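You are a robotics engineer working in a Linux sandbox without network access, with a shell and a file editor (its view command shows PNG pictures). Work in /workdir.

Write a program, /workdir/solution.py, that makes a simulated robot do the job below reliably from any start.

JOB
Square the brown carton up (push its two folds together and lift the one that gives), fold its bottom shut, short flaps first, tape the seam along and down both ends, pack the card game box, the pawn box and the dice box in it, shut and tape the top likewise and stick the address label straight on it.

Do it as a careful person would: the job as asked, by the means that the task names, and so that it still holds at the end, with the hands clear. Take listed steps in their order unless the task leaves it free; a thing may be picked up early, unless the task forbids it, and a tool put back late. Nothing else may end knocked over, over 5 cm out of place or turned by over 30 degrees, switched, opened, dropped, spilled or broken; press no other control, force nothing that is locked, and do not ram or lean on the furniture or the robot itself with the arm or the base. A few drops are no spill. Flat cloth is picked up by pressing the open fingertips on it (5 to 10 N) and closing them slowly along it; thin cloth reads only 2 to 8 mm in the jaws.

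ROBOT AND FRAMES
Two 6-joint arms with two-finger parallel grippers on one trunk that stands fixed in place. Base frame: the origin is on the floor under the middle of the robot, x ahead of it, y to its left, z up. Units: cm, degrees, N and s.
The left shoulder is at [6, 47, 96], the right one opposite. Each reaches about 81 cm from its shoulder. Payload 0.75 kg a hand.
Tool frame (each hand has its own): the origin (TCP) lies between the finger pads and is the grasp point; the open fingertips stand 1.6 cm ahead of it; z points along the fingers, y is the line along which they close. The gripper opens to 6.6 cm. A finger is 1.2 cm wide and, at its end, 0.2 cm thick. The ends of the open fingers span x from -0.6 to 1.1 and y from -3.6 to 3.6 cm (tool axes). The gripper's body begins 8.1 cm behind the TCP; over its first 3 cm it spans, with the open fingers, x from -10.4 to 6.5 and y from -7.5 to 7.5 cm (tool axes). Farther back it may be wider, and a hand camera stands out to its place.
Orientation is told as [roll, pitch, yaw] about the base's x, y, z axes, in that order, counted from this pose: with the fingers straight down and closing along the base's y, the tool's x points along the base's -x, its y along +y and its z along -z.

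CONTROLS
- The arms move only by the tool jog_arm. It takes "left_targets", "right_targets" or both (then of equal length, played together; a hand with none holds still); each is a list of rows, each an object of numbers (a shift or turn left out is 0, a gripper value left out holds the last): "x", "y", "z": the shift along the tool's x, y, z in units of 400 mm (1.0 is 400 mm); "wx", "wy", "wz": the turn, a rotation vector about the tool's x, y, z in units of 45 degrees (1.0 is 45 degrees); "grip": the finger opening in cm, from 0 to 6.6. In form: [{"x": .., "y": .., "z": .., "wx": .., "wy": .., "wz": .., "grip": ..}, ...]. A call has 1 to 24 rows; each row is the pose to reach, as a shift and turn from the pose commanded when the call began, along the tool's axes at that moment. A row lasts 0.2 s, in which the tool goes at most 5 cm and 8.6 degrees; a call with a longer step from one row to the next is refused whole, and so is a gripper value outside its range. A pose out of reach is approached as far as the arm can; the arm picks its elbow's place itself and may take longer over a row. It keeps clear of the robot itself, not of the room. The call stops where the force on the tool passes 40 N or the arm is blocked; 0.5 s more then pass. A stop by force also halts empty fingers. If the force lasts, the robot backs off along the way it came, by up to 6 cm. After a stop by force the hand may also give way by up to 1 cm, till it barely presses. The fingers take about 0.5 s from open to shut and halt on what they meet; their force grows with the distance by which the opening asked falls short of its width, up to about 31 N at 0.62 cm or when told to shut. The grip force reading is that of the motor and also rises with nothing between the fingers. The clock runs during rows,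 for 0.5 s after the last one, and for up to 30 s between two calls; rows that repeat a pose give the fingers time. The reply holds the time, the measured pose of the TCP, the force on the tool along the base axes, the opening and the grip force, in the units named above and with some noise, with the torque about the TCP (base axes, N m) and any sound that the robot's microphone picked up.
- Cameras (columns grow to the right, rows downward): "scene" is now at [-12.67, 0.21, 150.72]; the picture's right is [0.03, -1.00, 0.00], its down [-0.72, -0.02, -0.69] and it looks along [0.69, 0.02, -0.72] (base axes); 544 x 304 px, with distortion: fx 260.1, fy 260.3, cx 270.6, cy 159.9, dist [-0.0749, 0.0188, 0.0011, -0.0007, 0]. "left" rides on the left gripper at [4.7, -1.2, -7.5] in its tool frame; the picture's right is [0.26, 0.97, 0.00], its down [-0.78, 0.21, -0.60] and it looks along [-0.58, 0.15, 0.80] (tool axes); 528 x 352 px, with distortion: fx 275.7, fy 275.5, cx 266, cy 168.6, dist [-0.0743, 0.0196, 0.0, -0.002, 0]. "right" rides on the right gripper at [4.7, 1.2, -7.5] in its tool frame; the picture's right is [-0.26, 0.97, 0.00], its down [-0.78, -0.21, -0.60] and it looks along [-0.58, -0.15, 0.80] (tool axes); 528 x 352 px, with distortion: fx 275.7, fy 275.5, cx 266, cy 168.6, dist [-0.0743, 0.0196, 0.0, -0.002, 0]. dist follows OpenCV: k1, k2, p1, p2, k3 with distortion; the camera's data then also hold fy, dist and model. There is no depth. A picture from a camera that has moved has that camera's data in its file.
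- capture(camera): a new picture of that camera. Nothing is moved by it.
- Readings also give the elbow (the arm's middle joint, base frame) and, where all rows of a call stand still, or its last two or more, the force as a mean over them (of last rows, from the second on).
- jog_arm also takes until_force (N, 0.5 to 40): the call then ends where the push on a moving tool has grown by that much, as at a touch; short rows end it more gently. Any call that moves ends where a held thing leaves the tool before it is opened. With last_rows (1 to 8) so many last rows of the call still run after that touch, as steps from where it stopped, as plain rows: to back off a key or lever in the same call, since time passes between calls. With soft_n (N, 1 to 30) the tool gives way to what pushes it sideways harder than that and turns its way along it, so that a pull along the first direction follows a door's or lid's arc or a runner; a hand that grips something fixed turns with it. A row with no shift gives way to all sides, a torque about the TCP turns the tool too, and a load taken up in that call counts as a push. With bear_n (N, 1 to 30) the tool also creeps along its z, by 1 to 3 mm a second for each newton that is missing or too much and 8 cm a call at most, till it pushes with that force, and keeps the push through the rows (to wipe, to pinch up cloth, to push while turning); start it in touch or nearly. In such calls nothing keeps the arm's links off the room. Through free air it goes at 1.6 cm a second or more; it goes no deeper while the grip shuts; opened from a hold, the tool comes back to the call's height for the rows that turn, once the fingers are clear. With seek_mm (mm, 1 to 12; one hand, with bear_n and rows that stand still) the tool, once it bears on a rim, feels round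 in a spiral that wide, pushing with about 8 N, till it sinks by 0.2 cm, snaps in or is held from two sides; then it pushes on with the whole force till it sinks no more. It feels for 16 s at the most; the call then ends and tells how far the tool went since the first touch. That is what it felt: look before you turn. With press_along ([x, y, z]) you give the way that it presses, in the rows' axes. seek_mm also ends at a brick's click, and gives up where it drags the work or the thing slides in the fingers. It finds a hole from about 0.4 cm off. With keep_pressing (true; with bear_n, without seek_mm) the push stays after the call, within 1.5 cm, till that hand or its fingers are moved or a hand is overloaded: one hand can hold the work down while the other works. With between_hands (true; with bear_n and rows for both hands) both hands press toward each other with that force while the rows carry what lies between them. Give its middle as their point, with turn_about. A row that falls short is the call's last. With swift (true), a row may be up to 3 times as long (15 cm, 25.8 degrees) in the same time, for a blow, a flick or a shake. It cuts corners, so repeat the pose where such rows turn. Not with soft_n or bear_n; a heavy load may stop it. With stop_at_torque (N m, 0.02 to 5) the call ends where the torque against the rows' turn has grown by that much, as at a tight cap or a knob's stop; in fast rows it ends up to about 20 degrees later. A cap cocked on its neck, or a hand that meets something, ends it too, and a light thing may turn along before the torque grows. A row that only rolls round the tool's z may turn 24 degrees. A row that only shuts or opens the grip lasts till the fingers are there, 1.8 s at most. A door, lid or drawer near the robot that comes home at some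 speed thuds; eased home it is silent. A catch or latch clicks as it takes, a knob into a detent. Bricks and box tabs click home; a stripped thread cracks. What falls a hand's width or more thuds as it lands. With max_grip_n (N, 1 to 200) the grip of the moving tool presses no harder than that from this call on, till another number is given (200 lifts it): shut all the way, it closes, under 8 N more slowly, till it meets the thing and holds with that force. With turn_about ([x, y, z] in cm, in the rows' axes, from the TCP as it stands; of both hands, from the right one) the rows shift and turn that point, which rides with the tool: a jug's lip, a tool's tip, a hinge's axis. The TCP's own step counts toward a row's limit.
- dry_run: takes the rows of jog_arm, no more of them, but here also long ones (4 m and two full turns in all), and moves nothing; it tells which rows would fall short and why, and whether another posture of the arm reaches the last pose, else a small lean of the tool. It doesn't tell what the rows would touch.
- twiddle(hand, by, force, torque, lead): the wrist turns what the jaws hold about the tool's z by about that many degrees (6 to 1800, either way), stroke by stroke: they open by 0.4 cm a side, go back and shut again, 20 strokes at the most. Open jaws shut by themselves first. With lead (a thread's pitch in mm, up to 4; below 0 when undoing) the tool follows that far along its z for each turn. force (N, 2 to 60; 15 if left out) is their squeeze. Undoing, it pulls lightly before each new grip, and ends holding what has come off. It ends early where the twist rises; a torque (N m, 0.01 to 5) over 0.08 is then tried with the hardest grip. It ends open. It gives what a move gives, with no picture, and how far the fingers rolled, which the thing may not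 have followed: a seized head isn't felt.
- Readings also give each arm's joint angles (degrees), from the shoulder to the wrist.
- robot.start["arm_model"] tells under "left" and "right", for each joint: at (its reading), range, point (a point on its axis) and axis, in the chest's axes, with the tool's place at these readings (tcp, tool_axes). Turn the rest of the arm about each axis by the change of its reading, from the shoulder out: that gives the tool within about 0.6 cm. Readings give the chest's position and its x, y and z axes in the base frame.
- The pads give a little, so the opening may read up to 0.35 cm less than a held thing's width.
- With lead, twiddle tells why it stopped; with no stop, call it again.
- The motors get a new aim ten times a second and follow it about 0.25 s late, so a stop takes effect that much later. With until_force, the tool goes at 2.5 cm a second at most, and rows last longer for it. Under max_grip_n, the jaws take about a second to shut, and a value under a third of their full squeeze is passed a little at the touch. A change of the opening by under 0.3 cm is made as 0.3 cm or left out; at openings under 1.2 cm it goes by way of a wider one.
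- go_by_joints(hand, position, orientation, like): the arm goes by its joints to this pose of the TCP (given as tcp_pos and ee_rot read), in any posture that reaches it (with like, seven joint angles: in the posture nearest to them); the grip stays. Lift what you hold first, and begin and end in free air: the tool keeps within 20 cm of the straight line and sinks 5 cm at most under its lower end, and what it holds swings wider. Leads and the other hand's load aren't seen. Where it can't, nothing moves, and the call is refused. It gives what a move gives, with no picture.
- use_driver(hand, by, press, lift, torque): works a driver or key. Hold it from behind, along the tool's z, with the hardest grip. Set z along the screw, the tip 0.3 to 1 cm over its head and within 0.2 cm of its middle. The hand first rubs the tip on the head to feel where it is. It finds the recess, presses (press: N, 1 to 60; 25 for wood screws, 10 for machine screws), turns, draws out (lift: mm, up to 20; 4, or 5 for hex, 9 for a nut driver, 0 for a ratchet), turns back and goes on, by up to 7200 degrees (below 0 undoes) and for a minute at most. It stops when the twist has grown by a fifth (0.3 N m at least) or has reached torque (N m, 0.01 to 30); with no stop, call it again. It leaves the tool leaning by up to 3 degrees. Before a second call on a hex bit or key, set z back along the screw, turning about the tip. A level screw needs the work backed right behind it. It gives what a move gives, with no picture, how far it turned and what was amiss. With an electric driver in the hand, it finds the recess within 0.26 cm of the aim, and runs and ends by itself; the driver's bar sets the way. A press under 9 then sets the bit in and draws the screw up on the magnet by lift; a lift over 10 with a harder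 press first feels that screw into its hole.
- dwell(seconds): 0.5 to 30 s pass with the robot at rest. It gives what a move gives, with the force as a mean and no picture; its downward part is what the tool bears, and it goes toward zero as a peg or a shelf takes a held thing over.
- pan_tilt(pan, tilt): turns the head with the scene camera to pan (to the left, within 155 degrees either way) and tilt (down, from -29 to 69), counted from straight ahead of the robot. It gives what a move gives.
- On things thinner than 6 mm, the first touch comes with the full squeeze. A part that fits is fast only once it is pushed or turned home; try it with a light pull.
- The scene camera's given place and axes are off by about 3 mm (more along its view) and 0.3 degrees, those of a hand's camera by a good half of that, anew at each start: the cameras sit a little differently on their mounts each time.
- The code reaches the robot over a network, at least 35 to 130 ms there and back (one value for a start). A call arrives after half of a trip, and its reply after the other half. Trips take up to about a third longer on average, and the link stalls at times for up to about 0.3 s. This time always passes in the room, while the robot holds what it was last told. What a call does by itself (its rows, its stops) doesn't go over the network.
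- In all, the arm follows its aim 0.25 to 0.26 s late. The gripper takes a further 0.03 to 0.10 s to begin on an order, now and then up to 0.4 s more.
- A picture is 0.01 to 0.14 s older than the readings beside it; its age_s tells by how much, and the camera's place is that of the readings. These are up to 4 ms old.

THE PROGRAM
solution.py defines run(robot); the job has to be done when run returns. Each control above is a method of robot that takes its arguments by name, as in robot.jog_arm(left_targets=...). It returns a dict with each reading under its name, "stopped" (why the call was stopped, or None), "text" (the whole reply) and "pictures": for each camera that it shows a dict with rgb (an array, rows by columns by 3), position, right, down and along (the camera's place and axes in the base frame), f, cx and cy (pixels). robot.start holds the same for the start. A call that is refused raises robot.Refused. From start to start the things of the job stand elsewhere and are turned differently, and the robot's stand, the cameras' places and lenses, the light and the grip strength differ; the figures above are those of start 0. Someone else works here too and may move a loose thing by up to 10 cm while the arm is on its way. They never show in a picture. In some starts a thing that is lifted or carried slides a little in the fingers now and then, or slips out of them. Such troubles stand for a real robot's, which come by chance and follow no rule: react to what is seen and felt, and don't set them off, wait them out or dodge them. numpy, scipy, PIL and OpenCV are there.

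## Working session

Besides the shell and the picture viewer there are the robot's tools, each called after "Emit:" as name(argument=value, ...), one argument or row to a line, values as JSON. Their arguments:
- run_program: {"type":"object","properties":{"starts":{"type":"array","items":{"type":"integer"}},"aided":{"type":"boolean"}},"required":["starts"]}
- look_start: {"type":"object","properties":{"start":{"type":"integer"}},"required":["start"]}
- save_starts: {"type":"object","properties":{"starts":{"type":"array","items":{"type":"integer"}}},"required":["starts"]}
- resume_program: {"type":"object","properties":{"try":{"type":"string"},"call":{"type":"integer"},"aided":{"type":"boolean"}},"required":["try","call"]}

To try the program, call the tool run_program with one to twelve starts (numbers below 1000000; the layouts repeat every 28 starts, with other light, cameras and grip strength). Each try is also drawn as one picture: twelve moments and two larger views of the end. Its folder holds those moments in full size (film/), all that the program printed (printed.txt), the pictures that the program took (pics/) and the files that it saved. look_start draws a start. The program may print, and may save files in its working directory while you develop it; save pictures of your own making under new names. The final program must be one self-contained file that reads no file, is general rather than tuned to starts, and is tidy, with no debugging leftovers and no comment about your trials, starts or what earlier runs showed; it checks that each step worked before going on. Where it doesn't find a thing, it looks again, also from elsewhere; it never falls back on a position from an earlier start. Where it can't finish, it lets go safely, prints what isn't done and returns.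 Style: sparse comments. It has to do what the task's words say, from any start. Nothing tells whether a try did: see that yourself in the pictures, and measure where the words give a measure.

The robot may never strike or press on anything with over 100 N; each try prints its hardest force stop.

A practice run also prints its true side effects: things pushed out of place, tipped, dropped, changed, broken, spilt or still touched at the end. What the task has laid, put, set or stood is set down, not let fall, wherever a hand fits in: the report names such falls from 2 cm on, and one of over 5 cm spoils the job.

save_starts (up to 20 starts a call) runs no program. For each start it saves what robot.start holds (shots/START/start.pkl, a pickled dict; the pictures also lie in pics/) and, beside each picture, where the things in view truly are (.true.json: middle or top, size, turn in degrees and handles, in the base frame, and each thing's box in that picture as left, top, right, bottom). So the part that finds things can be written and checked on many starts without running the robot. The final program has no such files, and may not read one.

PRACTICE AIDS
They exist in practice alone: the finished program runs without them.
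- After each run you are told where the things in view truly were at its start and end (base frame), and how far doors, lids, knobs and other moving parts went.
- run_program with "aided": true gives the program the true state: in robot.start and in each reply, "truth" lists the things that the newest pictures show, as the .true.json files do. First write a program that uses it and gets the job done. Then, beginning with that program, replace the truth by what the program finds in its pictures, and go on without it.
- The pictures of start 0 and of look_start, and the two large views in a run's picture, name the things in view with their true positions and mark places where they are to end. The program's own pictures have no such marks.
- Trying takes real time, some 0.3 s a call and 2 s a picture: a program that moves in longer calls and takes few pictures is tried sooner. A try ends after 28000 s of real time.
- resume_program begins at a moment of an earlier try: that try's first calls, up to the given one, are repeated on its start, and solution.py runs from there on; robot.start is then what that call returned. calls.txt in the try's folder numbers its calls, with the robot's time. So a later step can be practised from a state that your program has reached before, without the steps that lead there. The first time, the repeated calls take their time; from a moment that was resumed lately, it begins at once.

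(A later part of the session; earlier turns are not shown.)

```bash
cd /workdir && cat src/10_geom.py src/20_arm.py
```

```text
"""Squares a carton, tapes its bottom, packs it, tapes its top and labels it. Units: cm, degrees."""
import copy

import cv2
import numpy as np
from scipy.optimize import least_squares
from scipy.spatial.transform import Rotation

X, Y, Z = np.eye(3)
DOWN = np.diag([-1.0, 1.0, -1.0])
TABLE = 75.9


class Failed(Exception):
    pass


def vec(*a):
    return np.array(a, float)


def unit(v):
    return np.asarray(v, float) / np.linalg.norm(v)


def turn(w):
    return cv2.Rodrigues(np.radians(np.asarray(w, float)))[0]


def turn_of(R):
    return Rotation.from_matrix(R).as_rotvec(degrees=True)


def from_rpy(angles):
    return Rotation.from_euler('xyz', angles, degrees=True).as_matrix() @ DOWN


def to_rpy(R):
    return Rotation.from_matrix(R @ DOWN).as_euler('xyz', degrees=True)


def aim(z, y):
    """Axes with this z and a y as near to the given one as can be."""
    z = unit(z)
    y = unit(y - z * (z @ y))
    return np.column_stack([np.cross(y, z), y, z])


def sind(a):
    return np.sin(np.radians(a))


def cosd(a):
    return np.cos(np.radians(a))


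def wrap(a, period=360):
    return (a + period / 2) % period - period / 2


class Pose:
    def __init__(self, p=(0, 0, 0), R=np.eye(3)):
        self.p, self.R = np.array(p, float), np.array(R, float)

    def __matmul__(self, other):
        if isinstance(other, Pose):
            return Pose(self.p + self.R @ other.p, self.R @ other.R)
        return self.p + np.asarray(other, float) @ self.R.T

    def inv(self):
        return Pose(-self.R.T @ self.p, self.R.T)

    def shifted(self, d):
        return Pose(self.p + d, self.R)

    def turned(self, w, about=None):
        about = self.p if about is None else about
        return Pose(about + turn(w) @ (self.p - about), turn(w) @ self.R)

    def nudged(self, x):
        return Pose(self.p + x[3:6], turn(x[:3]) @ self.R)

    def minus(self, other):
        return np.r_[turn_of(self.R @ other.R.T), self.p - other.p]

    def toward(self, other, part):
        return self.nudged(other.minus(self) * part)

    @property
    def yaw(self):
        return np.degrees(np.arctan2(self.R[1, 0], self.R[0, 0]))


def flat_pose(x, y, yaw, z=TABLE):
    return Pose((x, y, z), turn(Z * yaw))


class Camera:
    def __init__(self, picture):
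        self.rgb = np.asarray(picture['rgb'])
        self.image = self.rgb.astype(np.float32)
        axes = np.column_stack([picture[k] for k in ('right', 'down', 'along')])
        self.pose = Pose(picture['position'], Rotation.from_matrix(axes).as_matrix())
        self.f = vec(picture['f'], picture.get('fy', picture['f']))
        self.centre = vec(picture['cx'], picture['cy'])
        self.dist = np.array(picture.get('dist', np.zeros(5)), float)

    def at(self, pose):
        other = copy.copy(self)
        other.pose = pose
        return other

    def project(self, points):
        c = (points - self.pose.p) @ self.pose.R
        depth = np.maximum(c[..., 2], 1e-3)
        x, y = c[..., 0] / depth, c[..., 1] / depth
        k1, k2, p1, p2, k3 = self.dist
        r2 = np.minimum(x * x + y * y, 2.5)
        gain = 1 + r2 * (k1 + r2 * (k2 + r2 * k3))
        u = x * gain + 2 * p1 * x * y + p2 * (r2 + 2 * x * x)
        v = y * gain + 2 * p2 * x * y + p1 * (r2 + 2 * y * y)
        return np.clip(np.stack([u, v], -1) * self.f + self.centre, -3000, 3000)

    def rays(self, pixels):
        K = np.array([[self.f[0], 0, self.centre[0]], [0, self.f[1], self.centre[1]], [0, 0, 1]])
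        flat = cv2.undistortPoints(np.asarray(pixels, float).reshape(-1, 1, 2), K, self.dist).reshape(-1, 2)
        return np.c_[flat, np.ones(len(flat))] @ self.pose.R.T

    def on_level(self, pixels, z):
        rays = self.rays(pixels)
        return self.pose.p + rays * (z - self.pose.p[2]) / rays[:, 2:]

    def pixels(self, uv, image=None):
        """Values at these pixels; not a number outside the picture."""
        image = self.image if image is None else image
        uv = np.asarray(uv, np.float32)
        flat = uv.reshape(-1, 2)
        padded = np.resize(flat, (len(flat) // 1024 + 1, 1024, 2))
        out = cv2.remap(image, padded, None, cv2.INTER_LINEAR, borderMode=cv2.BORDER_CONSTANT,
                        borderValue=(np.nan,) * 4)
        return out.reshape(-1, *image.shape[2:])[:len(flat)].reshape(*uv.shape[:-1], *image.shape[2:])

    def sample(self, points, image=None):
        return self.pixels(self.project(points), image)

    def across(self, points, tangents, reach, half=0.4):
        """Colour profiles across lines, in half pixels from their left to their right as seen."""
        uv = self.project(points)
        along = self.project(points + tangents * half) - uv
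        normal = np.c_[-along[:, 1], along[:, 0]] / (np.linalg.norm(along, axis=1, keepdims=True) + 1e-9)
        steps = np.arange(-reach, reach + 0.01, 0.5)[None, :, None] * normal[:, None]
        profiles = sum(self.pixels((uv + k * along)[:, None] + steps) for k in (-1, -0.5, 0, 0.5, 1)) / 5
        return uv, normal, profiles


def peaks(response):
    """Offset (pixels from the middle) and height of each profile's best inner peak."""
    response = np.nan_to_num(response)
    rows, best = np.arange(len(response)), response.argmax(1)
    inner = np.clip(best, 1, response.shape[1] - 2)
    a, b, c = (response[rows, inner + k] for k in (-1, 0, 1))
    fine = np.clip(0.5 * (a - c) / (a - 2 * b + c - 1e-9), -0.5, 0.5)
    return (inner + fine - (response.shape[1] - 1) / 2) / 2, np.where(best == inner, b, 0)


def saturation(rgb):
    return (rgb.max(-1) - rgb.min(-1)) / (rgb.max(-1) + 5)


def tip(p, R, at=(0, 0, 1.6)):
    """The tool pose that puts the fingertips, or another point of the tool, at p."""
    return Pose(np.asarray(p, float) - R @ np.asarray(at, float), R)


JOINTS = [0, 1, 3, 4, 5, 6]
# Degrees by which a joint trails: by friction alone, and per kg m of load by friction and by giving way.
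LAG = vec(0.17, 0.27, 0.25, 0.22, 0.18, 0.28)
LOAD_LAG = vec(0.0, 0.8, 0.7, 2.0, 1.0, 1.0)
SAG = vec(3.0, 1.35, 1.35, 4.0, 3.0, 4.0)
STIFFNESS = vec(1.05, 4.6, 4.0, 0.6, 1.1, 0.18)  # N m per degree
# Joint offsets, then the camera's turn and shift on its mount, then the shift of the arm's foot.
CALIBRATION_SPREAD = np.r_[[2.5] * 6, [0.2] * 3, [0.2] * 3, 0.7, 0.7, 0.15]


class Arm:
    """Kinematics of one arm, with what pictures of the board have told about its errors."""

    def __init__(self, name, start):
        model, chest = start['arm_model'][name], np.array(start['chest position'], float)
        self.name, self.side = name, 1 if name == 'left' else -1
        self.home = np.array(model['at'])[JOINTS]
        self.limits = np.array(model['range'])[JOINTS]
        self.points = np.array(model['point'])[JOINTS] + chest
        self.axes = np.array([unit(model['axis'][j]) for j in JOINTS])
        self.tool = Pose(model['tcp'] + chest, Rotation.from_matrix(np.array(model['tool_axes']).T).as_matrix())
        self.errors = np.zeros(len(CALIBRATION_SPREAD))
        self.doubt = np.diag(CALIBRATION_SPREAD ** 2)
        self.load = (0.0, np.zeros(3))
        self.trim = np.zeros(6)
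        self.read(start)
        self.mount = self.reading.inv() @ Camera(start['pictures'][name]).pose
        self.restart()

    def read(self, reply):
        self.reading = Pose(reply[self.name + '_tcp_pos'], from_rpy(reply[self.name + '_ee_rot']))
        self.joints = np.array(reply[self.name + '_joint angles'])[JOINTS]
        self.force = np.array(reply[self.name + '_ft_force'])
        self.opening = reply[self.name + '_gripper_width']

    def restart(self, command=None):
        self.command = self.reading if command is None else command
        self.goal, self.goal_joints = self.pose, self.joints + self.errors[:6]
        self.lead, self.push = np.zeros(6), np.zeros(3)

    def chain(self, q):
        R, t, points, axes = np.eye(3), np.zeros(3), [], []
        for point, axis, angle in zip(self.points, self.axes, q - self.home):
            points.append(R @ point + t)
            axes.append(R @ axis)
            step = turn(axis * angle)
            t, R = t + R @ (point - step @ point), R @ step
        return Pose(t, R) @ self.tool, np.array(points), np.array(axes)

    @property
    def bounds(self):
        return self.limits.T + self.errors[:6] + [[2], [-2]]

    def solve(self, pose, q, rounds=30, free_wrist=False):
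        """True joint angles near q for this pose, and how far they miss it."""
        pose = pose.shifted(-self.errors[12:])
        low, high = self.bounds + free_wrist * np.outer([-999, 999], [0, 0, 0, 1, 1, 1])
        for _ in range(rounds):
            now, points, axes = self.chain(q)
            miss = np.r_[pose.p - now.p, 20 * cv2.Rodrigues(pose.R @ now.R.T)[0].ravel()]
            if np.linalg.norm(miss) < 0.01:
                break
            J = np.vstack([np.cross(axes, now.p - points).T, 20 * axes.T])
            step = np.degrees(J.T @ np.linalg.solve(J @ J.T + 0.3 * np.eye(6), miss))
            q = np.clip(q + step / max(1, np.abs(step).max() / 20), low, high)
        return q, np.linalg.norm(miss)

    def postures(self, pose):
        """The joint angles for this pose with the wrist bent either way."""
        wrist = pose @ (-20 * Z) - self.points[1]
        seed = vec(-self.side * np.degrees(np.arctan2(wrist[1], wrist[0])), 10, 90, 0, 60, 0)
        q, miss = self.solve(pose, seed, rounds=80, free_wrist=True)
        both = [wrap(q), wrap(q * [1, 1, 1, 1, -1, 1] + [0, 0, 0, 180, 0, 180])]
        return [q for q, miss in (self.solve(pose, q) for q in both) if miss < 0.3]

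    def follow(self, q, poses):
        """Joint angles along straight legs through the poses; None if out of reach or if the wrist would whirl."""
        track = [q]
        for a, b in zip(poses, poses[1:]):
            gap = b.minus(a)
            count = int(max(np.linalg.norm(gap[:3]) / 8, np.linalg.norm(gap[3:]) / 3)) + 1
            for i in range(count):
                q, miss = self.solve(a.toward(b, (i + 1) / count), q)
                if miss > 0.5 or np.abs(q - track[-1]).max() > 25:
                    return None
                track.append(q)
        return np.array(track)

    def best_track(self, poses):
        """The easiest way through the poses from any posture, with its cost."""
        tracks = [t for t in (self.follow(q, poses) for q in self.postures(poses[0])) if t is not None]
        costs = [np.abs(np.diff(t, axis=0)).max(initial=0) + np.abs(t[0] - self.goal_joints).max() / 20
                 + np.maximum(15 - np.minimum(t - self.bounds[0], self.bounds[1] - t), 0).max() for t in tracks]
        return (tracks[np.argmin(costs)], min(costs)) if tracks else (None, np.inf)

    def true_pose(self, errors):
        change = self.chain(self.joints + errors[:6])[0].minus(self.chain(self.joints)[0])
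        return self.reading.nudged(change).shifted(errors[12:])

    @property
    def pose(self):
        return self.true_pose(self.errors)

    @property
    def eye(self):
        return self.mount.nudged(self.errors[6:12])

    def camera_pose(self, errors=None):
        errors = self.errors if errors is None else errors
        return self.true_pose(errors) @ self.mount.nudged(errors[6:12])

    def learn(self, seen, spread):
        """Kalman update with a camera pose measured on the board."""
        noise = spread + np.diag(np.repeat([0.15, 0.08], 3) ** 2)
        errors = self.errors.copy()
        for _ in range(2):
            guess = self.camera_pose(errors)
            H = np.array([self.camera_pose(errors + 0.1 * e).minus(guess) * 10 for e in np.eye(len(errors))]).T
            gain = self.doubt @ H.T @ np.linalg.inv(H @ self.doubt @ H.T + noise)
            errors = self.errors + gain @ (seen.minus(guess) + H @ (errors - self.errors))
        change = errors - self.errors
        self.errors, self.doubt = errors, self.doubt - gain @ H @ self.doubt
        self.goal_joints = self.goal_joints + change[:6]
        self.goal = self.chain(self.goal_joints)[0].shifted(errors[12:])

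    def levers(self, q):
        tool, points, axes = self.chain(q)
        return np.cross(axes, tool @ Z - points) / 100

    def torques(self, q):
        """What the weight of the arm and its load puts on each joint (kg m)."""
        tool, points, axes = self.chain(q)
        masses = ((0.8, 0.35 * points[1] + 0.65 * points[2], 2), (0.75, (points[2] + tool @ (-20 * Z)) / 2, 3),
                  (0.8, tool @ (-11 * Z), 6), (self.load[0], tool @ self.load[1], 6))
        return sum(mass * np.cross(axes, at - points)[:, 2] * (np.arange(6) < joints) for mass, at, joints in masses) / -100

    def felt(self):
        """The force that the fingertips exert, reckoned from how far the joints trail."""
        q = self.goal_joints
        levers, friction = self.levers(q), STIFFNESS * (LAG + LOAD_LAG * np.abs(self.torques(q)))
        torques = STIFFNESS * (q - self.joints - self.errors[:6])
        return self.push + np.linalg.lstsq(levers / friction[:, None], torques / friction, rcond=None)[0]

    def plan(self, poses, pushes):
        """For each pose and push (N) the joint angles, the side of their friction, and the pose to command."""
        q, lead, steps = self.goal_joints, self.lead, []
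        for pose, push in zip(poses, pushes):
            after, miss = self.solve(pose, q)
            if miss > 1.5:
                raise Failed(f'the {self.name} hand cannot reach {np.round(pose.p)}')
            torques = self.torques(after)
            q, lead = after, np.clip(lead + 6 * (after - q), -1, 1)
            ahead = lead * (LAG + LOAD_LAG * np.abs(torques)) - SAG * torques + self.trim
            ahead = ahead + self.levers(q) @ push / STIFFNESS
            steps.append((pose, push, q, lead, self.chain(q - self.errors[:6] + ahead)[0]))
        return steps

    def row(self, command, grip):
        local = self.command.inv() @ command
        values = np.r_[local.p / 40, turn_of(local.R) / 45]
        row = dict(zip(('x', 'y', 'z', 'wx', 'wy', 'wz'), map(float, values)))
        return row if grip is None else dict(row, grip=float(grip))


class Body:
    """Both arms and the cameras, moved along paths of true poses."""

    def __init__(self, robot):
        self.robot = robot
        self.left, self.right = Arm('left', robot.start), Arm('right', robot.start)

    def take(self, reply):
        self.left.read(reply)
        self.right.read(reply)
        return reply

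    def drive(self, paths, speed=15.0, grip=None, push=None, spin=32.0, **options):
        """Plays {arm: poses} together at this speed (cm/s); tells why it stopped, if it did."""
        fine, ramp = {arm: [arm.goal] for arm in paths}, 0
        pushes = {arm: np.zeros(3) if push is None else push.get(arm, np.zeros(3)) for arm in paths}
        change = max(np.linalg.norm(pushes[arm] - arm.push) for arm in paths)
        for k in range(max(map(len, paths.values()))):
            legs = {arm: (fine[arm][-1], poses[min(k, len(poses) - 1)]) for arm, poses in paths.items()}
            gaps = [b.minus(a) for a, b in legs.values()]
            count = max(max(np.linalg.norm(g[3:]) / speed, np.linalg.norm(g[:3]) / spin) for g in gaps)
            count = max(1, int(np.ceil(max(count / 0.2, 0 if k else change / 2.5) - 1e-6)))
            ramp = ramp or count
            for arm, (a, b) in legs.items():
                fine[arm] += [a.toward(b, (i + 1) / count) for i in range(count)]
        plans = {arm: arm.plan(poses[1:], [arm.push + (pushes[arm] - arm.push) * min(1, i / ramp)
                                           for i in range(1, len(poses))]) for arm, poses in fine.items()}
        grips = grip if isinstance(grip, dict) else dict.fromkeys(paths, grip)
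        for first in range(0, len(next(iter(plans.values()))), 24):
            parts = {arm: steps[first:first + 24] for arm, steps in plans.items()}
            rows = {arm.name + '_targets': [arm.row(step[-1], grips.get(arm)) for step in part]
                    for arm, part in parts.items()}
            reply = self.take(self.robot.jog_arm(**rows, **options))
            for arm, part in parts.items():
                arm.goal, arm.push, arm.goal_joints, arm.lead, arm.command = part[-1]
                if reply['stopped']:
                    arm.restart()
            if reply['stopped']:
                return reply['stopped']
        return None

    def move(self, arm, *poses, **options):
        return self.drive({arm: poses}, **options)

    def work(self, paths, most=12.0, **options):
        """Like drive, but step by step, each with the push that the step before met."""
        for k in range(max(map(len, paths.values()))):
            forces = {arm: arm.felt() for arm in paths}
            pushes = {arm: f / max(1, np.linalg.norm(f) / most) for arm, f in forces.items()}
            stopped = self.drive({arm: [poses[min(k, len(poses) - 1)]] for arm, poses in paths.items()},
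                                 push=pushes, **options)
            if stopped:
                return stopped
        return None

    def settle(self, *arms, within=0.2, tries=2):
        """Trims the command until the readings are at the goal; for free air only."""
        for _ in range(tries):
            misses = {arm: arm.goal.minus(arm.pose) for arm in arms}
            off = [arm for arm, m in misses.items() if np.linalg.norm(m * np.repeat([0.2, 1], 3)) > within]
            if not off:
                return
            for arm in off:
                miss = arm.goal_joints - arm.joints - arm.errors[:6]
                miss[np.abs(miss) < 0.12] = 0
                arm.trim = np.clip(arm.trim + 0.7 * miss * (np.abs(arm.lead) == 1), -1.5, 1.5)
                arm.lead = np.where(miss == 0, arm.lead, np.sign(miss))
            self.drive({arm: [arm.goal] for arm in off})

    def grip(self, arm, opening, **options):
        row = arm.row(arm.command, opening)
        return self.take(self.robot.jog_arm(**{arm.name + '_targets': [row] * 3}, **options))['stopped']

    def jump(self, arm, pose, like=None):
        """Goes by the joints, which also makes the commanded pose known."""
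        q, _ = arm.solve(pose, arm.goal_joints if like is None else like, rounds=100)
        q = q - arm.errors[:6]
        command = arm.chain(q)[0]
        reply = self.take(self.robot.go_by_joints(hand=arm.name, position=command.p.tolist(),
                                                  orientation=to_rpy(command.R).tolist(),
                                                  like=np.insert(q, 2, 0).tolist()))
        arm.restart(None if reply['stopped'] else command)
        if reply['stopped']:
            raise Failed(f'the {arm.name} arm was stopped: {reply["stopped"]}')
        arm.goal, arm.goal_joints = pose, q + arm.errors[:6]

    def reach(self, arm, pose, then=(), **options):
        """Goes to the pose in a posture from which the further poses can be followed."""
        track, _ = arm.best_track([pose, *then])
        if track is None:
            raise Failed(f'the {arm.name} arm has no posture for the work at {np.round(pose.p)}')
        straight = arm.follow(arm.goal_joints, [arm.goal, pose])
        if straight is None or np.abs(straight[-1] - track[0]).max() > 20:
            self.jump(arm, pose, track[0])
        return self.move(arm, pose, **options)

    def picture(self, name):
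        return Camera(self.robot.capture(camera=name)['pictures'][name])
```

```bash
cd /workdir && cat src/30_board.py src/40_carton.py src/50_job.py src/90_dev.py
```

```text
MAT = (18.4, 43.4)


def board_lines():
    """Points and tangents on the mat's 5 cm grid and, running clockwise, on its rim."""
    points, tangents, rim = [], [], []
    for axis in (0, 1):
        along = np.eye(3)[1 - axis]
        runs = np.arange(0.6 - MAT[1 - axis], MAT[1 - axis] - 0.5, 1.0)
        grid = [(c, 1, False) for c in range(-40, 41, 5) if abs(c) < MAT[axis] - 1]
        for place, way, edge in grid + [(s * MAT[axis], s * (1 - 2 * axis), True) for s in (-1, 1)]:
            points += [np.eye(3)[axis] * place + along * r for r in runs]
            tangents += [along * way] * len(runs)
            rim += [edge] * len(runs)
    return np.array(points), np.array(tangents), np.array(rim)


LINE_POINTS, LINE_TANGENTS, ON_RIM = board_lines()


def match_board(camera, board, reach):
    points = board @ LINE_POINTS
    uv, normal, rgb = camera.across(points, LINE_TANGENTS @ board.R.T, reach + 3)
    grey, sat = np.log(rgb.mean(2) + 8), saturation(rgb)

    def at(a, k):
        return a[:, 6 + k:a.shape[1] - 6 + k]

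    ridge = at(grey, 0) - np.maximum(at(grey, -6) + at(grey, -4), at(grey, 6) + at(grey, 4)) / 2
    ridge[(at(sat, 0) > 0.3) | (at(grey, 0) < np.log(45)) | (np.abs(at(grey, -6) - at(grey, 6)) > 0.12)] = 0
    edge = (at(rgb, 2) - at(rgb, -2))[..., 0] / 255
    edge[(at(sat, -6) > 0.3) | (at(grey, -6) < np.log(40)) | (at(rgb, 3)[..., 0] < 140)] = 0
    offset, height = peaks(np.where(ON_RIM[:, None], edge / 0.12, ridge / 0.03))
    found = height > 1
    return found, (uv + offset[:, None] * normal)[found], normal[found]


def fit_board(camera, board, place, x, spread, reaches):
    """Refines x so that the lines fit; place(x) gives the camera and the board."""
    for reach in reaches:
        found, seen, normal = match_board(*place(x), reach)

        def misses(x):
            moved, there = place(x)
            return np.r_[((moved.project(there @ LINE_POINTS[found]) - seen) * normal).sum(1), 2 * x / spread]

        fit = least_squares(misses, x, loss='cauchy', f_scale=max(reach / 6, 0.4), max_nfev=15)
        x = fit.x
    good = np.abs(fit.fun[:-len(x)]) < 0.5
    return x, int(good.sum()), fit.jac[:-len(x)][good]


def locate_camera(camera, board, slack):
    """The camera's true pose and its covariance from the board's lines, or None."""
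    spread = np.repeat([slack, 0.25 * slack + 0.2], 3)
    starts = [np.zeros(6)]
    if slack > 2:
        starts += [np.r_[2.3 * (np.array(s) * 2 - 1), 0, 0, 0] for s in np.ndindex(2, 2, 2)]
    reaches = (16, 9, 5, 3) if slack > 1 else (8, 4, 3)
    fits = [fit_board(camera, board, lambda x: (camera.at(camera.pose.nudged(x)), board), x, spread, reaches)
            for x in starts]
    x, count, J = max(fits, key=lambda fit: fit[1] - 20 * np.linalg.norm(fit[0][3:]))
    if count < 50 or np.abs(x / spread).max() > 4:
        return None
    return camera.pose.nudged(x), np.linalg.inv(J.T @ J / 0.5 ** 2 + np.diag(0.1 / spread ** 2))


def ground(camera, centre, half, step, z=TABLE):
    """The picture laid flat on a level: colours and points on a grid along the axes of centre."""
    a, b = np.meshgrid(*(np.arange(-h, h + 1e-6, step) for h in half), indexing='ij')
    points = centre @ np.stack([a, b, 0 * a], -1)
    points[..., 2] = z
    return camera.sample(points), points


def find_board(camera):
    """The board's pose: x away from the robot, y to the left along its length."""
    rgb, points = ground(camera, flat_pose(50, -10, 0), (60, 90), 1.0)
    grey = np.nan_to_num((saturation(rgb) < 0.22) & (rgb.mean(2) > 45)).astype(np.float32)
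    a, b = np.meshgrid(np.arange(-38, 39), np.arange(-56, 57), indexing='ij')
    best = (0, None)
    for yaw in range(-30, 31, 2):
        local = np.abs(np.stack([a, b, 0 * a], -1) @ turn(Z * yaw))
        out = np.maximum(local[..., 0] - MAT[0], local[..., 1] - MAT[1])
        shape = ((out < 0) & (out > -4)).astype(np.float32) - ((out > 0) & (out < 3))
        score = cv2.filter2D(grey, -1, shape, borderType=cv2.BORDER_CONSTANT)
        if score.max() > best[0]:
            best = (score.max(), (*points[np.unravel_index(score.argmax(), score.shape)][:2], yaw))
    if best[1] is None:
        return None
    x, count, _ = fit_board(camera, None, lambda x: (camera, flat_pose(*(best[1] + x))), np.zeros(3),
                            vec(3, 3, 3), (8, 4, 3))
    return flat_pose(*(best[1] + x)) if count > 50 else None


LONG, WIDE, HIGH, FLAP, CARD = 22.0, 16.0, 10.0, 8.0, 0.4
SIDES = ('front', 'back', 'left', 'right')
TOP, BOTTOM = 1, -1


class Carton:
    """Its frame lies in the middle of the tube: x along the long walls, z toward the top."""

    def __init__(self, pose, angle, flaps=None):
        self.pose, self.angle = pose, angle
        self.flaps = dict(flaps or {(side, end): 0.0 for side in SIDES for end in (TOP, BOTTOM)})

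    def wall(self, side):
        """Middle of the wall's inner face, half its length, its direction and its outward normal."""
        slant = vec(-cosd(self.angle), sind(self.angle), 0)
        if side in ('front', 'back'):
            sign = 1 if side == 'back' else -1
            return sign * slant * WIDE / 2, LONG / 2, X, sign * Y
        sign = 1 if side == 'left' else -1
        return sign * X * LONG / 2, WIDE / 2, slant, sign * np.cross(slant, Z)

    def flap(self, side, end, angle=None):
        """Middle of the flap's hinge, the way to its free edge and its outward normal."""
        middle, half, _, normal = self.wall(side)
        angle = self.flaps[side, end] if angle is None else angle
        hinge = middle + normal * CARD / 2 + end * Z * (HIGH / 2 + (0.04 if half > WIDE / 2 else -0.3))
        return hinge, end * Z * cosd(angle) - normal * sind(angle), normal * cosd(angle) + end * Z * sind(angle)


class Job(Body):
    def look(self, arm, slack=0.7, learn=True):
        """A picture of this hand's camera, placed by the board's lines where they show."""
        camera = self.picture(arm.name).at(arm.camera_pose())
        found = locate_camera(camera, self.board, slack)
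        if found is None:
            return camera
        if learn:
            arm.learn(*found)
        expected = np.diag(np.repeat([0.6 * slack, 0.3 * slack], 3) ** 2)
        change = expected @ np.linalg.solve(expected + found[1], found[0].minus(arm.camera_pose()))
        return camera.at(arm.camera_pose().nudged(change))

    def overview(self):
        camera = self.picture('scene')
        return camera.at(camera.pose.nudged(self.head_error))

    def park_pose(self, arm):
        return Pose((22, 52 * arm.side, 108), DOWN)

    def get_bearings(self):
        for arm in (self.left, self.right):
            self.jump(arm, Pose((30, 38 * arm.side, 108), DOWN))
        self.drive({arm: [self.park_pose(arm)] for arm in (self.left, self.right)})
        for pan, tilt in ((-12, 50), (0, 45), (-25, 55)):
            self.take(self.robot.pan_tilt(pan=pan, tilt=tilt))
            camera = self.picture('scene')
            self.board = find_board(camera)
            found = self.board and locate_camera(camera, self.board, 0.3)
            if found:
                break
        else:
            raise Failed('the packing board was not found')
        self.head_error = found[0].minus(camera.pose)
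        self.first_view = camera.at(found[0])
        views = {self.right: [((40, -42, 100), (0, 20, 0)), ((45, -30, 97), (20, 0, 90)), ((40, -18, 99), (10, -5, -50))],
                 self.left: [((36, 22, 100), (-10, 20, 0)), ((45, 22, 99), (-5, 0, -90)), ((40, 16, 99), (-25, 0, 40))]}
        for k in range(3):
            self.drive({arm: [Pose(poses[k][0], from_rpy(poses[k][1]))] for arm, poses in views.items()})
            for arm in views:
                self.look(arm, slack=(3, 1.5, 1.5)[k])
        for arm in views:
            if np.sqrt(np.diag(arm.doubt)[:6]).max() > 1.5:
                raise Failed(f'the {arm.name} camera could not be placed on the board')


import pickle, os, sys, time
np.set_printoptions(linewidth=200, suppress=True, precision=2)


class Spy:
    """Dev only: counts calls, logs replies and snapshots the job before each call."""
    def __init__(s, robot, n=0):
        s.r, s.n, s.job, s.snaps, s.log, s.start, s.Refused, s.truth, s.pics = robot, n, None, {}, [], robot.start, robot.Refused, {}, {}
        s.note(robot.start)
    def note(s, r):
        s.fresh = {t['name']: t for t in r.get('truth', [])}; s.truth.update(s.fresh)
    def snap(s):
        if s.job is not None:
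            d = {k: v for k, v in s.job.__dict__.items() if k != 'robot' and not isinstance(v, Camera)}
            s.snaps[s.n] = pickle.dumps(pack(d))
    def __getattr__(s, name):
        def call(**kw):
            s.snap(); r = getattr(s.r, name)(**kw); s.n += 1; s.note(r)
            e = {k: v for k, v in r.items() if k not in ('pictures', 'text', 'truth')}
            e.update(n=s.n, call=name, kw={k: v for k, v in kw.items() if 'targets' not in k}, truth=dict(s.fresh), fn=[f.name for f in __import__('traceback').extract_stack()[-6:-1]])
            if r.get('stopped'): P('STOPPED', name, r['stopped'])
            for line in r.get('text', '').split('\n'):
                if 'sound' in line or 'heard' in line: P('SOUND', line)
            for c, p in r.get('pictures', {}).items(): s.pics[s.n] = (c, p)
            s.log.append(e); s.last = r
            return r
        return call


def pack(o):
    if isinstance(o, dict): return {k: pack(v) for k, v in o.items()}
    if type(o) in (list, tuple): return type(o)(pack(v) for v in o)
    if type(o).__name__ in CLASSES: return {'__class__': type(o).__name__, **pack(o.__dict__)}
    return o
def unpack(o):
    if isinstance(o, dict) and '__class__' in o:
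        c = globals()[o['__class__']]; x = c.__new__(c); x.__dict__.update({k: unpack(v) for k, v in o.items() if k != '__class__'}); return x
    if isinstance(o, dict): return {k: unpack(v) for k, v in o.items()}
    if type(o) in (list, tuple): return type(o)(unpack(v) for v in o)
    return o
CLASSES = [k for k, v in list(globals().items()) if isinstance(v, type) and v.__module__ == __name__]
LINES = []
def P(*a):
    LINES.append(f'[{SPY.n}] ' + ' '.join(str(np.round(x, 2)) if isinstance(x, (np.ndarray, float)) else str(x) for x in a))
def T(*names):
    for k, t in SPY.truth.items():
        if any(n in k for n in names): P('  T' if k in SPY.fresh else '  t(old)', k.replace('brown carton', 'bc'), *[f'{a}={t[a]}' for a in ('centre', 'yaw', 'tilt', 'now', 'axis') if a in t])
def ANG():
    f = {k[13:]: t['now'] for k, t in SPY.fresh.items() if 'now' in t}
    w = [v if 'back' not in k else 180 - v for k, v in f.items() if 'wall' in k]
    P('  wall', round(w[0], 1) if w else None, *[e + ' ' + ' '.join(f"{s[0]}={f[f'{s} {e} flap']:.0f}" for s in ('left', 'right', 'front', 'back') if f'{s} {e} flap' in f) for e in ('bottom', 'top')])
def Q(*arms):
    for a in arms: P(a.name, 'q', a.joints)
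def S(*arms):
    for a in arms: P(a.name[0], 'tip', np.round(a.pose @ (1.6 * Z), 1), 'miss', np.round(a.pose.minus(a.goal), 1), 'felt', np.round(a.felt(), 1), 'w', a.opening)


def run(robot):
    global SPY
    t0 = time.time()
    SPY = Spy(robot, RESUME[1] if RESUME else 0)
    if RESUME:
        old = pickle.load(open(f'/workdir/runs/{RESUME[0]}/dev.pkl', 'rb'))
        job = Job.__new__(Job); job.__dict__.update(unpack(pickle.loads(old['snaps'][RESUME[1]]))); job.robot = SPY
        for a in (job.left, job.right):
            for k, v in dict(load=(0.0, np.zeros(3)), push=np.zeros(3)).items(): a.__dict__.setdefault(k, v)
        SPY.snaps = {k: v for k, v in old['snaps'].items() if k <= RESUME[1]}
        for e in old['log']:
            if e['n'] <= RESUME[1]:
                SPY.truth.update(e['truth']); SPY.log.append(e)
                if sum('brown carton ' in k for k in e['truth']) > 5: SPY.seen = e['truth']
    else:
        job = Job(SPY)
    SPY.job = job
    try:
        experiment(job)
    except Exception:
        import traceback; P(traceback.format_exc()[-1200:])
    SPY.snap()
    pickle.dump(dict(snaps=SPY.snaps, log=SPY.log, pics=SPY.pics), open('dev.pkl', 'wb'))
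    P('real time', time.time() - t0)
    open('log.txt', 'w').write('\n'.join(LINES) + '\n')


def true_carton(job=None, fresh=None):
    f = {k[13:]: t for k, t in (fresh or SPY.fresh or SPY.seen).items() if k.startswith('brown carton ') and 'now' in t}
    w = [t['now'] if 'back' not in k else 180 - t['now'] for k, t in f.items() if 'wall' in k]
    c = Carton(Pose(), w[0]); a, b = [], []
    old = {k[13:]: t for k, t in SPY.truth.items() if k.startswith('brown carton ') and 'flap' in k} if not fresh else {}
    for k, t in {**old, **f}.items():
        if 'flap' in k: c.flaps[k.split()[0], TOP if 'top' in k else BOTTOM] = t['now']
    for k, t in f.items():
        side = k.split()[0]
        if 'wall' in k: m, _, _, n = c.wall(side); a.append(m + 0.2 * n); b.append(t['centre'])
        else:
            h, d, _ = c.flap(side, TOP if 'top' in k else BOTTOM); a += [h, h + 4 * d]; b += [t['pivot'], t['centre']]
    a, b = np.array(a), np.array(b)
    R = Rotation.align_vectors(b - b.mean(0), a - a.mean(0))[0].as_matrix()
    c.pose = Pose(b.mean(0) - R @ a.mean(0), R); c.fit = np.abs(c.pose @ a - b).max()
    if job is not None: c.pose = c.pose.shifted(true_offset(job))
    return c
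def true_offset(job):
    t = SPY.truth['packing board']['centre']
    return np.r_[job.board.p[:2] - t[:2], 0]
def TC(job, look=True):
    if look: job.picture('scene')
    if not SPY.fresh and 'planned' in job.__dict__: return job.planned
    try: c = true_carton(job)
    except Exception as e: P('no carton truth', e); return job.__dict__.get('carton')
    f = {k[13:] for k in SPY.fresh}
    P('  C', np.round(c.pose.p, 1), 'yaw', round(c.pose.yaw, 1), 'z', c.pose.R[:, 2], 'th', round(c.angle, 1), *[e + ' ' + ' '.join(f"{s[0]}={c.flaps[s, k]:.0f}" for s in ('left', 'right', 'front', 'back') if f'{s} {e} flap' in f) for e, k in (('bottom', BOTTOM), ('top', TOP))])
    return c
```

```bash
cd /workdir && cat exp/common.py; echo ------; cat exp/b.py; echo -----; cat exp/a.py; echo -----; cat exp/stand.py; echo ----; cat mk lg see; cat lib.py
```

```text
def upright(j):
    """frame on the wall tops, y along the seam"""
    c = TC(j)
    if isinstance(c, Pose): return c
    return flat_pose(*c.pose.p[:2], wrap(c.pose.yaw + 90, 180), c.pose.p[2] + 4.95)
def toward(az, pitch): return vec(cosd(az) * cosd(pitch), sind(az) * cosd(pitch), -sind(pitch))
def swivel(j, F, G):
    R = j.right
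    def at(K, up=0): return K @ tip(vec(-8.2, 0, 5.5 + up), aim(-Z, X))
    way = [at(F, 6), at(F)] + [at(F.toward(G, t).shifted(1.5 * Z)) for t in np.linspace(0, 1, 7)] + [at(G)]
    j.reach(R, way[0], way[1:], grip=4)
    j.move(R, way[1], speed=8); j.grip(R, 0); S(R)
    j.move(R, *way[2:-1], speed=8); S(R); TC(j)
    j.move(R, way[-1], speed=3); j.grip(R, 4)
    j.move(R, at(G, 6), speed=8)
def crease(j, F, s, depth=3.8, to=2.0, hold=10):
    R = j.right
    def at(up): return F @ tip(vec(2.0, s * 9.3, up - 0.3), aim(toward(0, 76), Y))
    j.reach(R, at(10.5), [at(-depth)], grip=6.6)
    j.move(R, at(5), speed=10); j.move(R, at(-depth), speed=6); S(R); TC(j)
    j.grip(R, to); j.robot.dwell(seconds=hold); S(R); TC(j)
    j.grip(R, 6.6); j.move(R, at(10.5), speed=10); TC(j)
def longs(j, F):
    L, R = j.left, j.right
    w = 2.8
    def at(arm, a, off=0.0, up=0, r=6.0, roll=0, w=w):
        s = arm.side
        z = toward(-50, 45) if s > 0 else toward(90, 48)
        Rt = aim(z, Y)
        if roll: Rt = Pose(R=Rt).toward(Pose(R=aim(z, np.cross(Z, z))), roll).R
        p = vec(-4 if s > 0 else 0, s * (8.2 - r * sind(a) + (0.2 + off) * cosd(a)), r * cosd(a) + (0.2 + off) * sind(a) + up)
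        return F @ tip(p, Rt, (0.5 if s > 0 else 0, s * w / 2, 1.6))
    def both(*angles, **k): return {a: [at(a, x, **k) for x in angles] for a in (L, R)}
    for a in (R, L): j.reach(a, at(a, 0, 2, up=5), [at(a, x) for x in (0, 30, 60, 90)], grip=w)
    j.drive(both(0, off=1), speed=8); S(L, R); TC(j)
    for a in (20, 35, 50, 70, 90, 96):
        if j.drive(both(a), speed=4): break
        S(L, R); k = TC(j)
def across(j):
    F = upright(j); return flat_pose(*F.p[:2], wrap(F.yaw - 90, 180), F.p[2])
def straddle(F, up=0.0, x=-6.0):
    z = toward(-45, 45)
    return F @ tip(vec(x, 0, 0.2 + up), aim(z, np.cross(Z, z)), (0.55, 0, 1.6))
GRIP = Pose((-19.0, 3.35, 0.9), DOWN)
def gun_at(F, x, z, e): return F @ Pose((x, 0, z), np.column_stack([vec(cosd(e), 0, -sind(e)), vec(sind(e), 0, cosd(e)), -Y]))
def GT():
    t = SPY.fresh.get('blue tape gun'); P('  gun', t and {k: v for k, v in t.items() if k in ('centre', 'yaw', 'tilt', 'handles')}, [k for k in SPY.fresh if 'tape' in k])
------
def experiment(j):
    L, R = j.left, j.right
    F = j.planned = across(j)
    j.move(L, straddle(F), grip=6.6, speed=5, push={L: -12 * Z}); S(L); P(L.force); TC(j)
    j.move(R, R.goal.shifted(vec(0, -3, 4)), speed=6); S(L); TC(j)
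    G = j.gun = flat_pose(57.7 + .39, -53.05 + .15, 3.4, 78.8)
    j.move(R, R.goal.shifted(vec(0, -18, 4)))
    way = [gun_at(F, 16, -4, 97) @ GRIP, gun_at(F, 12, -5.5, 97) @ GRIP]
    j.reach(R, (G @ GRIP).shifted(8 * Z), [G @ GRIP], grip=5.5); j.picture('right')
    j.move(R, G @ GRIP, speed=6); j.grip(R, 0); S(R)
    R.load = (0.3, GRIP.inv() @ vec(-12, 4.5, 0))
    j.move(R, (G @ GRIP).shifted(6 * Z), speed=5); S(R); P(R.force, SPY.last['right_torque']); j.picture('right'); j.picture('scene'); GT()
    up = Pose((50, -40, 104), gun_at(F, 0, 0, 80).R @ GRIP.R)
    j.move(R, (G @ GRIP).shifted(18 * Z), up, speed=12); S(R); Q(R); P(R.force, SPY.last['right_torque']); j.picture('scene'); GT()
    P('want', R.pose @ GRIP.inv() @ vec(-14.15, 5.1, 0), R.pose @ GRIP.inv() @ vec(-23.4, 3.35, 0))
    j.picture('left')
-----
def experiment(j):
    L, R = j.left, j.right
    j.drive({L: [j.park_pose(L).shifted(vec(10, -15, 0))], R: [j.park_pose(R).shifted(vec(10, 10, 0))]})
    j.picture('scene')
    C = flat_pose(46.4 + .39, -9.3 + .15, j.board.yaw)
    u = C.R @ Y
    def l(d, h, tl=22): return C @ tip((-1.0, 11.2 - d, h + 1.1 * sind(tl)), aim(vec(0, -sind(tl), -cosd(tl)), X), (-0.55, 0, 1.6))
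    def r(th, back=0, up=0):
        tilt = np.interp(th, [2, 30, 70, 100, 150], [3.5, 3.5, 10, 10, 4])
        return C @ tip(vec(-1, -11 - 16 * cosd(th) + 6.5 - back, 0.8 + 16 * sind(th) + up), from_rpy((tilt, 0, 0)), (0, 3.3, 1.6))
    j.drive({L: [l(-1, 8)], R: [r(2, 1, 8)]}, grip={L: 5, R: 6.6})
    j.drive({L: [l(-1, 0.2)], R: [r(2, 0.8, -0.15)]}, speed=8); S(L, R)
    for f in (5, 7, 9, 12, 15):
        j.drive({L: [l(0, 0.0)], R: [r(2, 0, -0.15)]}, speed=3, push={L: -f * u, R: f * u})
        j.drive({L: [l(0, 0.0)], R: [r(8)]}, speed=2, push={L: -f * u, R: f * u}); S(L, R); ANG(); T('left wall')
        if SPY.truth['brown carton left wall']['now'] > 4: break
    j.picture('scene'); j.picture('right')
    for th, f, tl in ((15, 12, 22), (30, 9, 25), (45, 7, 30), (60, 5, 40), (75, 4, 45), (90, 4, 45)):
        j.drive({L: [l(0, 0.0, tl)], R: [r(th)]}, speed=4, push={L: -f * u, R: f * u}); S(L, R); ANG(); T('left wall')
    j.picture('scene'); j.picture('right')
-----
def stand(j):
    L, R = j.left, j.right
    c = TC(j)
    def hand(K, depth=2.5, a=10):
        h, d, n = c.flap('back', BOTTOM, 0)
        z = -d * cosd(a) + X * sind(a)
        return K @ tip(h + d * (FLAP - depth) + X * 1.0, aim(z, -n))
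    K = c.pose
    goal = j.board @ vec(-4, 2, 0)
    yaw = -75 - K.yaw
    def at(t, lift):
        phi = 90 * min(1, 1.4 * t)
        p = K.p + (goal - K.p) * t; p[2] = TABLE + 13.05 * sind(phi) + 8.3 * cosd(phi) + lift
        return Pose(p, turn(Z * yaw * t) @ turn(K.R @ X * phi) @ K.R)
    way = [hand(K.shifted(6 * Z), -5), hand(K, -2), hand(K)] + [hand(at(t, 2.5)) for t in np.linspace(0, 1, 8)] + [hand(at(1, 0))]
    j.move(L, j.park_pose(L))
    j.reach(R, way[0], way[1:], grip=4)
    j.move(R, way[1]); j.move(R, way[2], speed=6); j.grip(R, 0); S(R)
    R.load = (0.08, vec(0, 0, 10))
    j.move(R, *way[3:-1], speed=8); S(R); TC(j)
    R.load = (0.0, vec(0, 0, 10))
    j.move(R, way[-1], speed=3); S(R); j.grip(R, 4)
    j.move(R, hand(at(1, 0), -3), speed=8); j.planned = Carton(at(1, 0), c.angle)

def experiment(j):
    L, R = j.left, j.right
    stand(j)
    c = j.planned = TC(j)
    m = c.pose @ c.wall('back')[0]
    F = flat_pose(m[0], m[1], c.pose.yaw + 90, 93.7)
    def at(arm, a, off=0.0, r=7, up=0, pitch=50):
        s = arm.side
        p = vec(0.4, s * (11.2 - r * sind(a) + (0.5 + off) * cosd(a)), r * cosd(a) + 0.5 * sind(a) + up)
        return F @ tip(p, aim(vec(0, -s * cosd(pitch), -sind(pitch)), X * s))
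    def both(*angles, **k): return {a: [at(a, x, **k) for x in angles] for a in (L, R)}
    j.reach(R, at(R, 0, 5, up=6), grip=2.4); j.reach(L, at(L, 0, 5, up=6), grip=2.4)
    j.drive(both(0, off=2)); S(L, R); Q(L, R); TC(j)
    j.drive(both(0), speed=4); S(L, R); TC(j)
    for a in (10, 20, 30, 45, 60, 75, 90, 105):
        j.work(both(a), speed=4); S(L, R); TC(j)
    for a in (90, 70, 50, 30):
        j.drive(both(a), speed=4); S(L, R); TC(j)
----
#!/bin/bash
# mk exp.py [run call]
cd /workdir; { cat src/[1-9]*.py; if [ -n "$2" ]; then echo "RESUME = ('$2', $3)"; else echo "RESUME = None"; fi; cat exp/common.py $1; } > solution.py; python3 -m py_compile solution.py
[ -n "$2" ] && [ -z "$NODRY" ] && python3 dry.py
#!/bin/bash
cd /workdir; D=$(ls -d runs/* | tail -1); echo $D; cat $D/log.txt
#!/bin/bash
# see [cols scale]: montage of the last run's pictures
cd /workdir; D=$(ls -d runs/* | tail -1); python3 mont.py tmp/m.png ${1:-3} ${2:-1} $(ls $D/pics/*.png | grep -v '/000_' | tail -${3:-12})
# offline access to the library: from lib import *
import glob, pickle, os
exec(''.join(open(f).read() for f in sorted(glob.glob('/workdir/src/[1-9]*.py'))))
def snap(run, n):
    old = pickle.load(open(f'/workdir/runs/{run}/dev.pkl', 'rb'))
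    job = Job.__new__(Job); job.__dict__.update(unpack(pickle.loads(old['snaps'][n]))); return job, old
```

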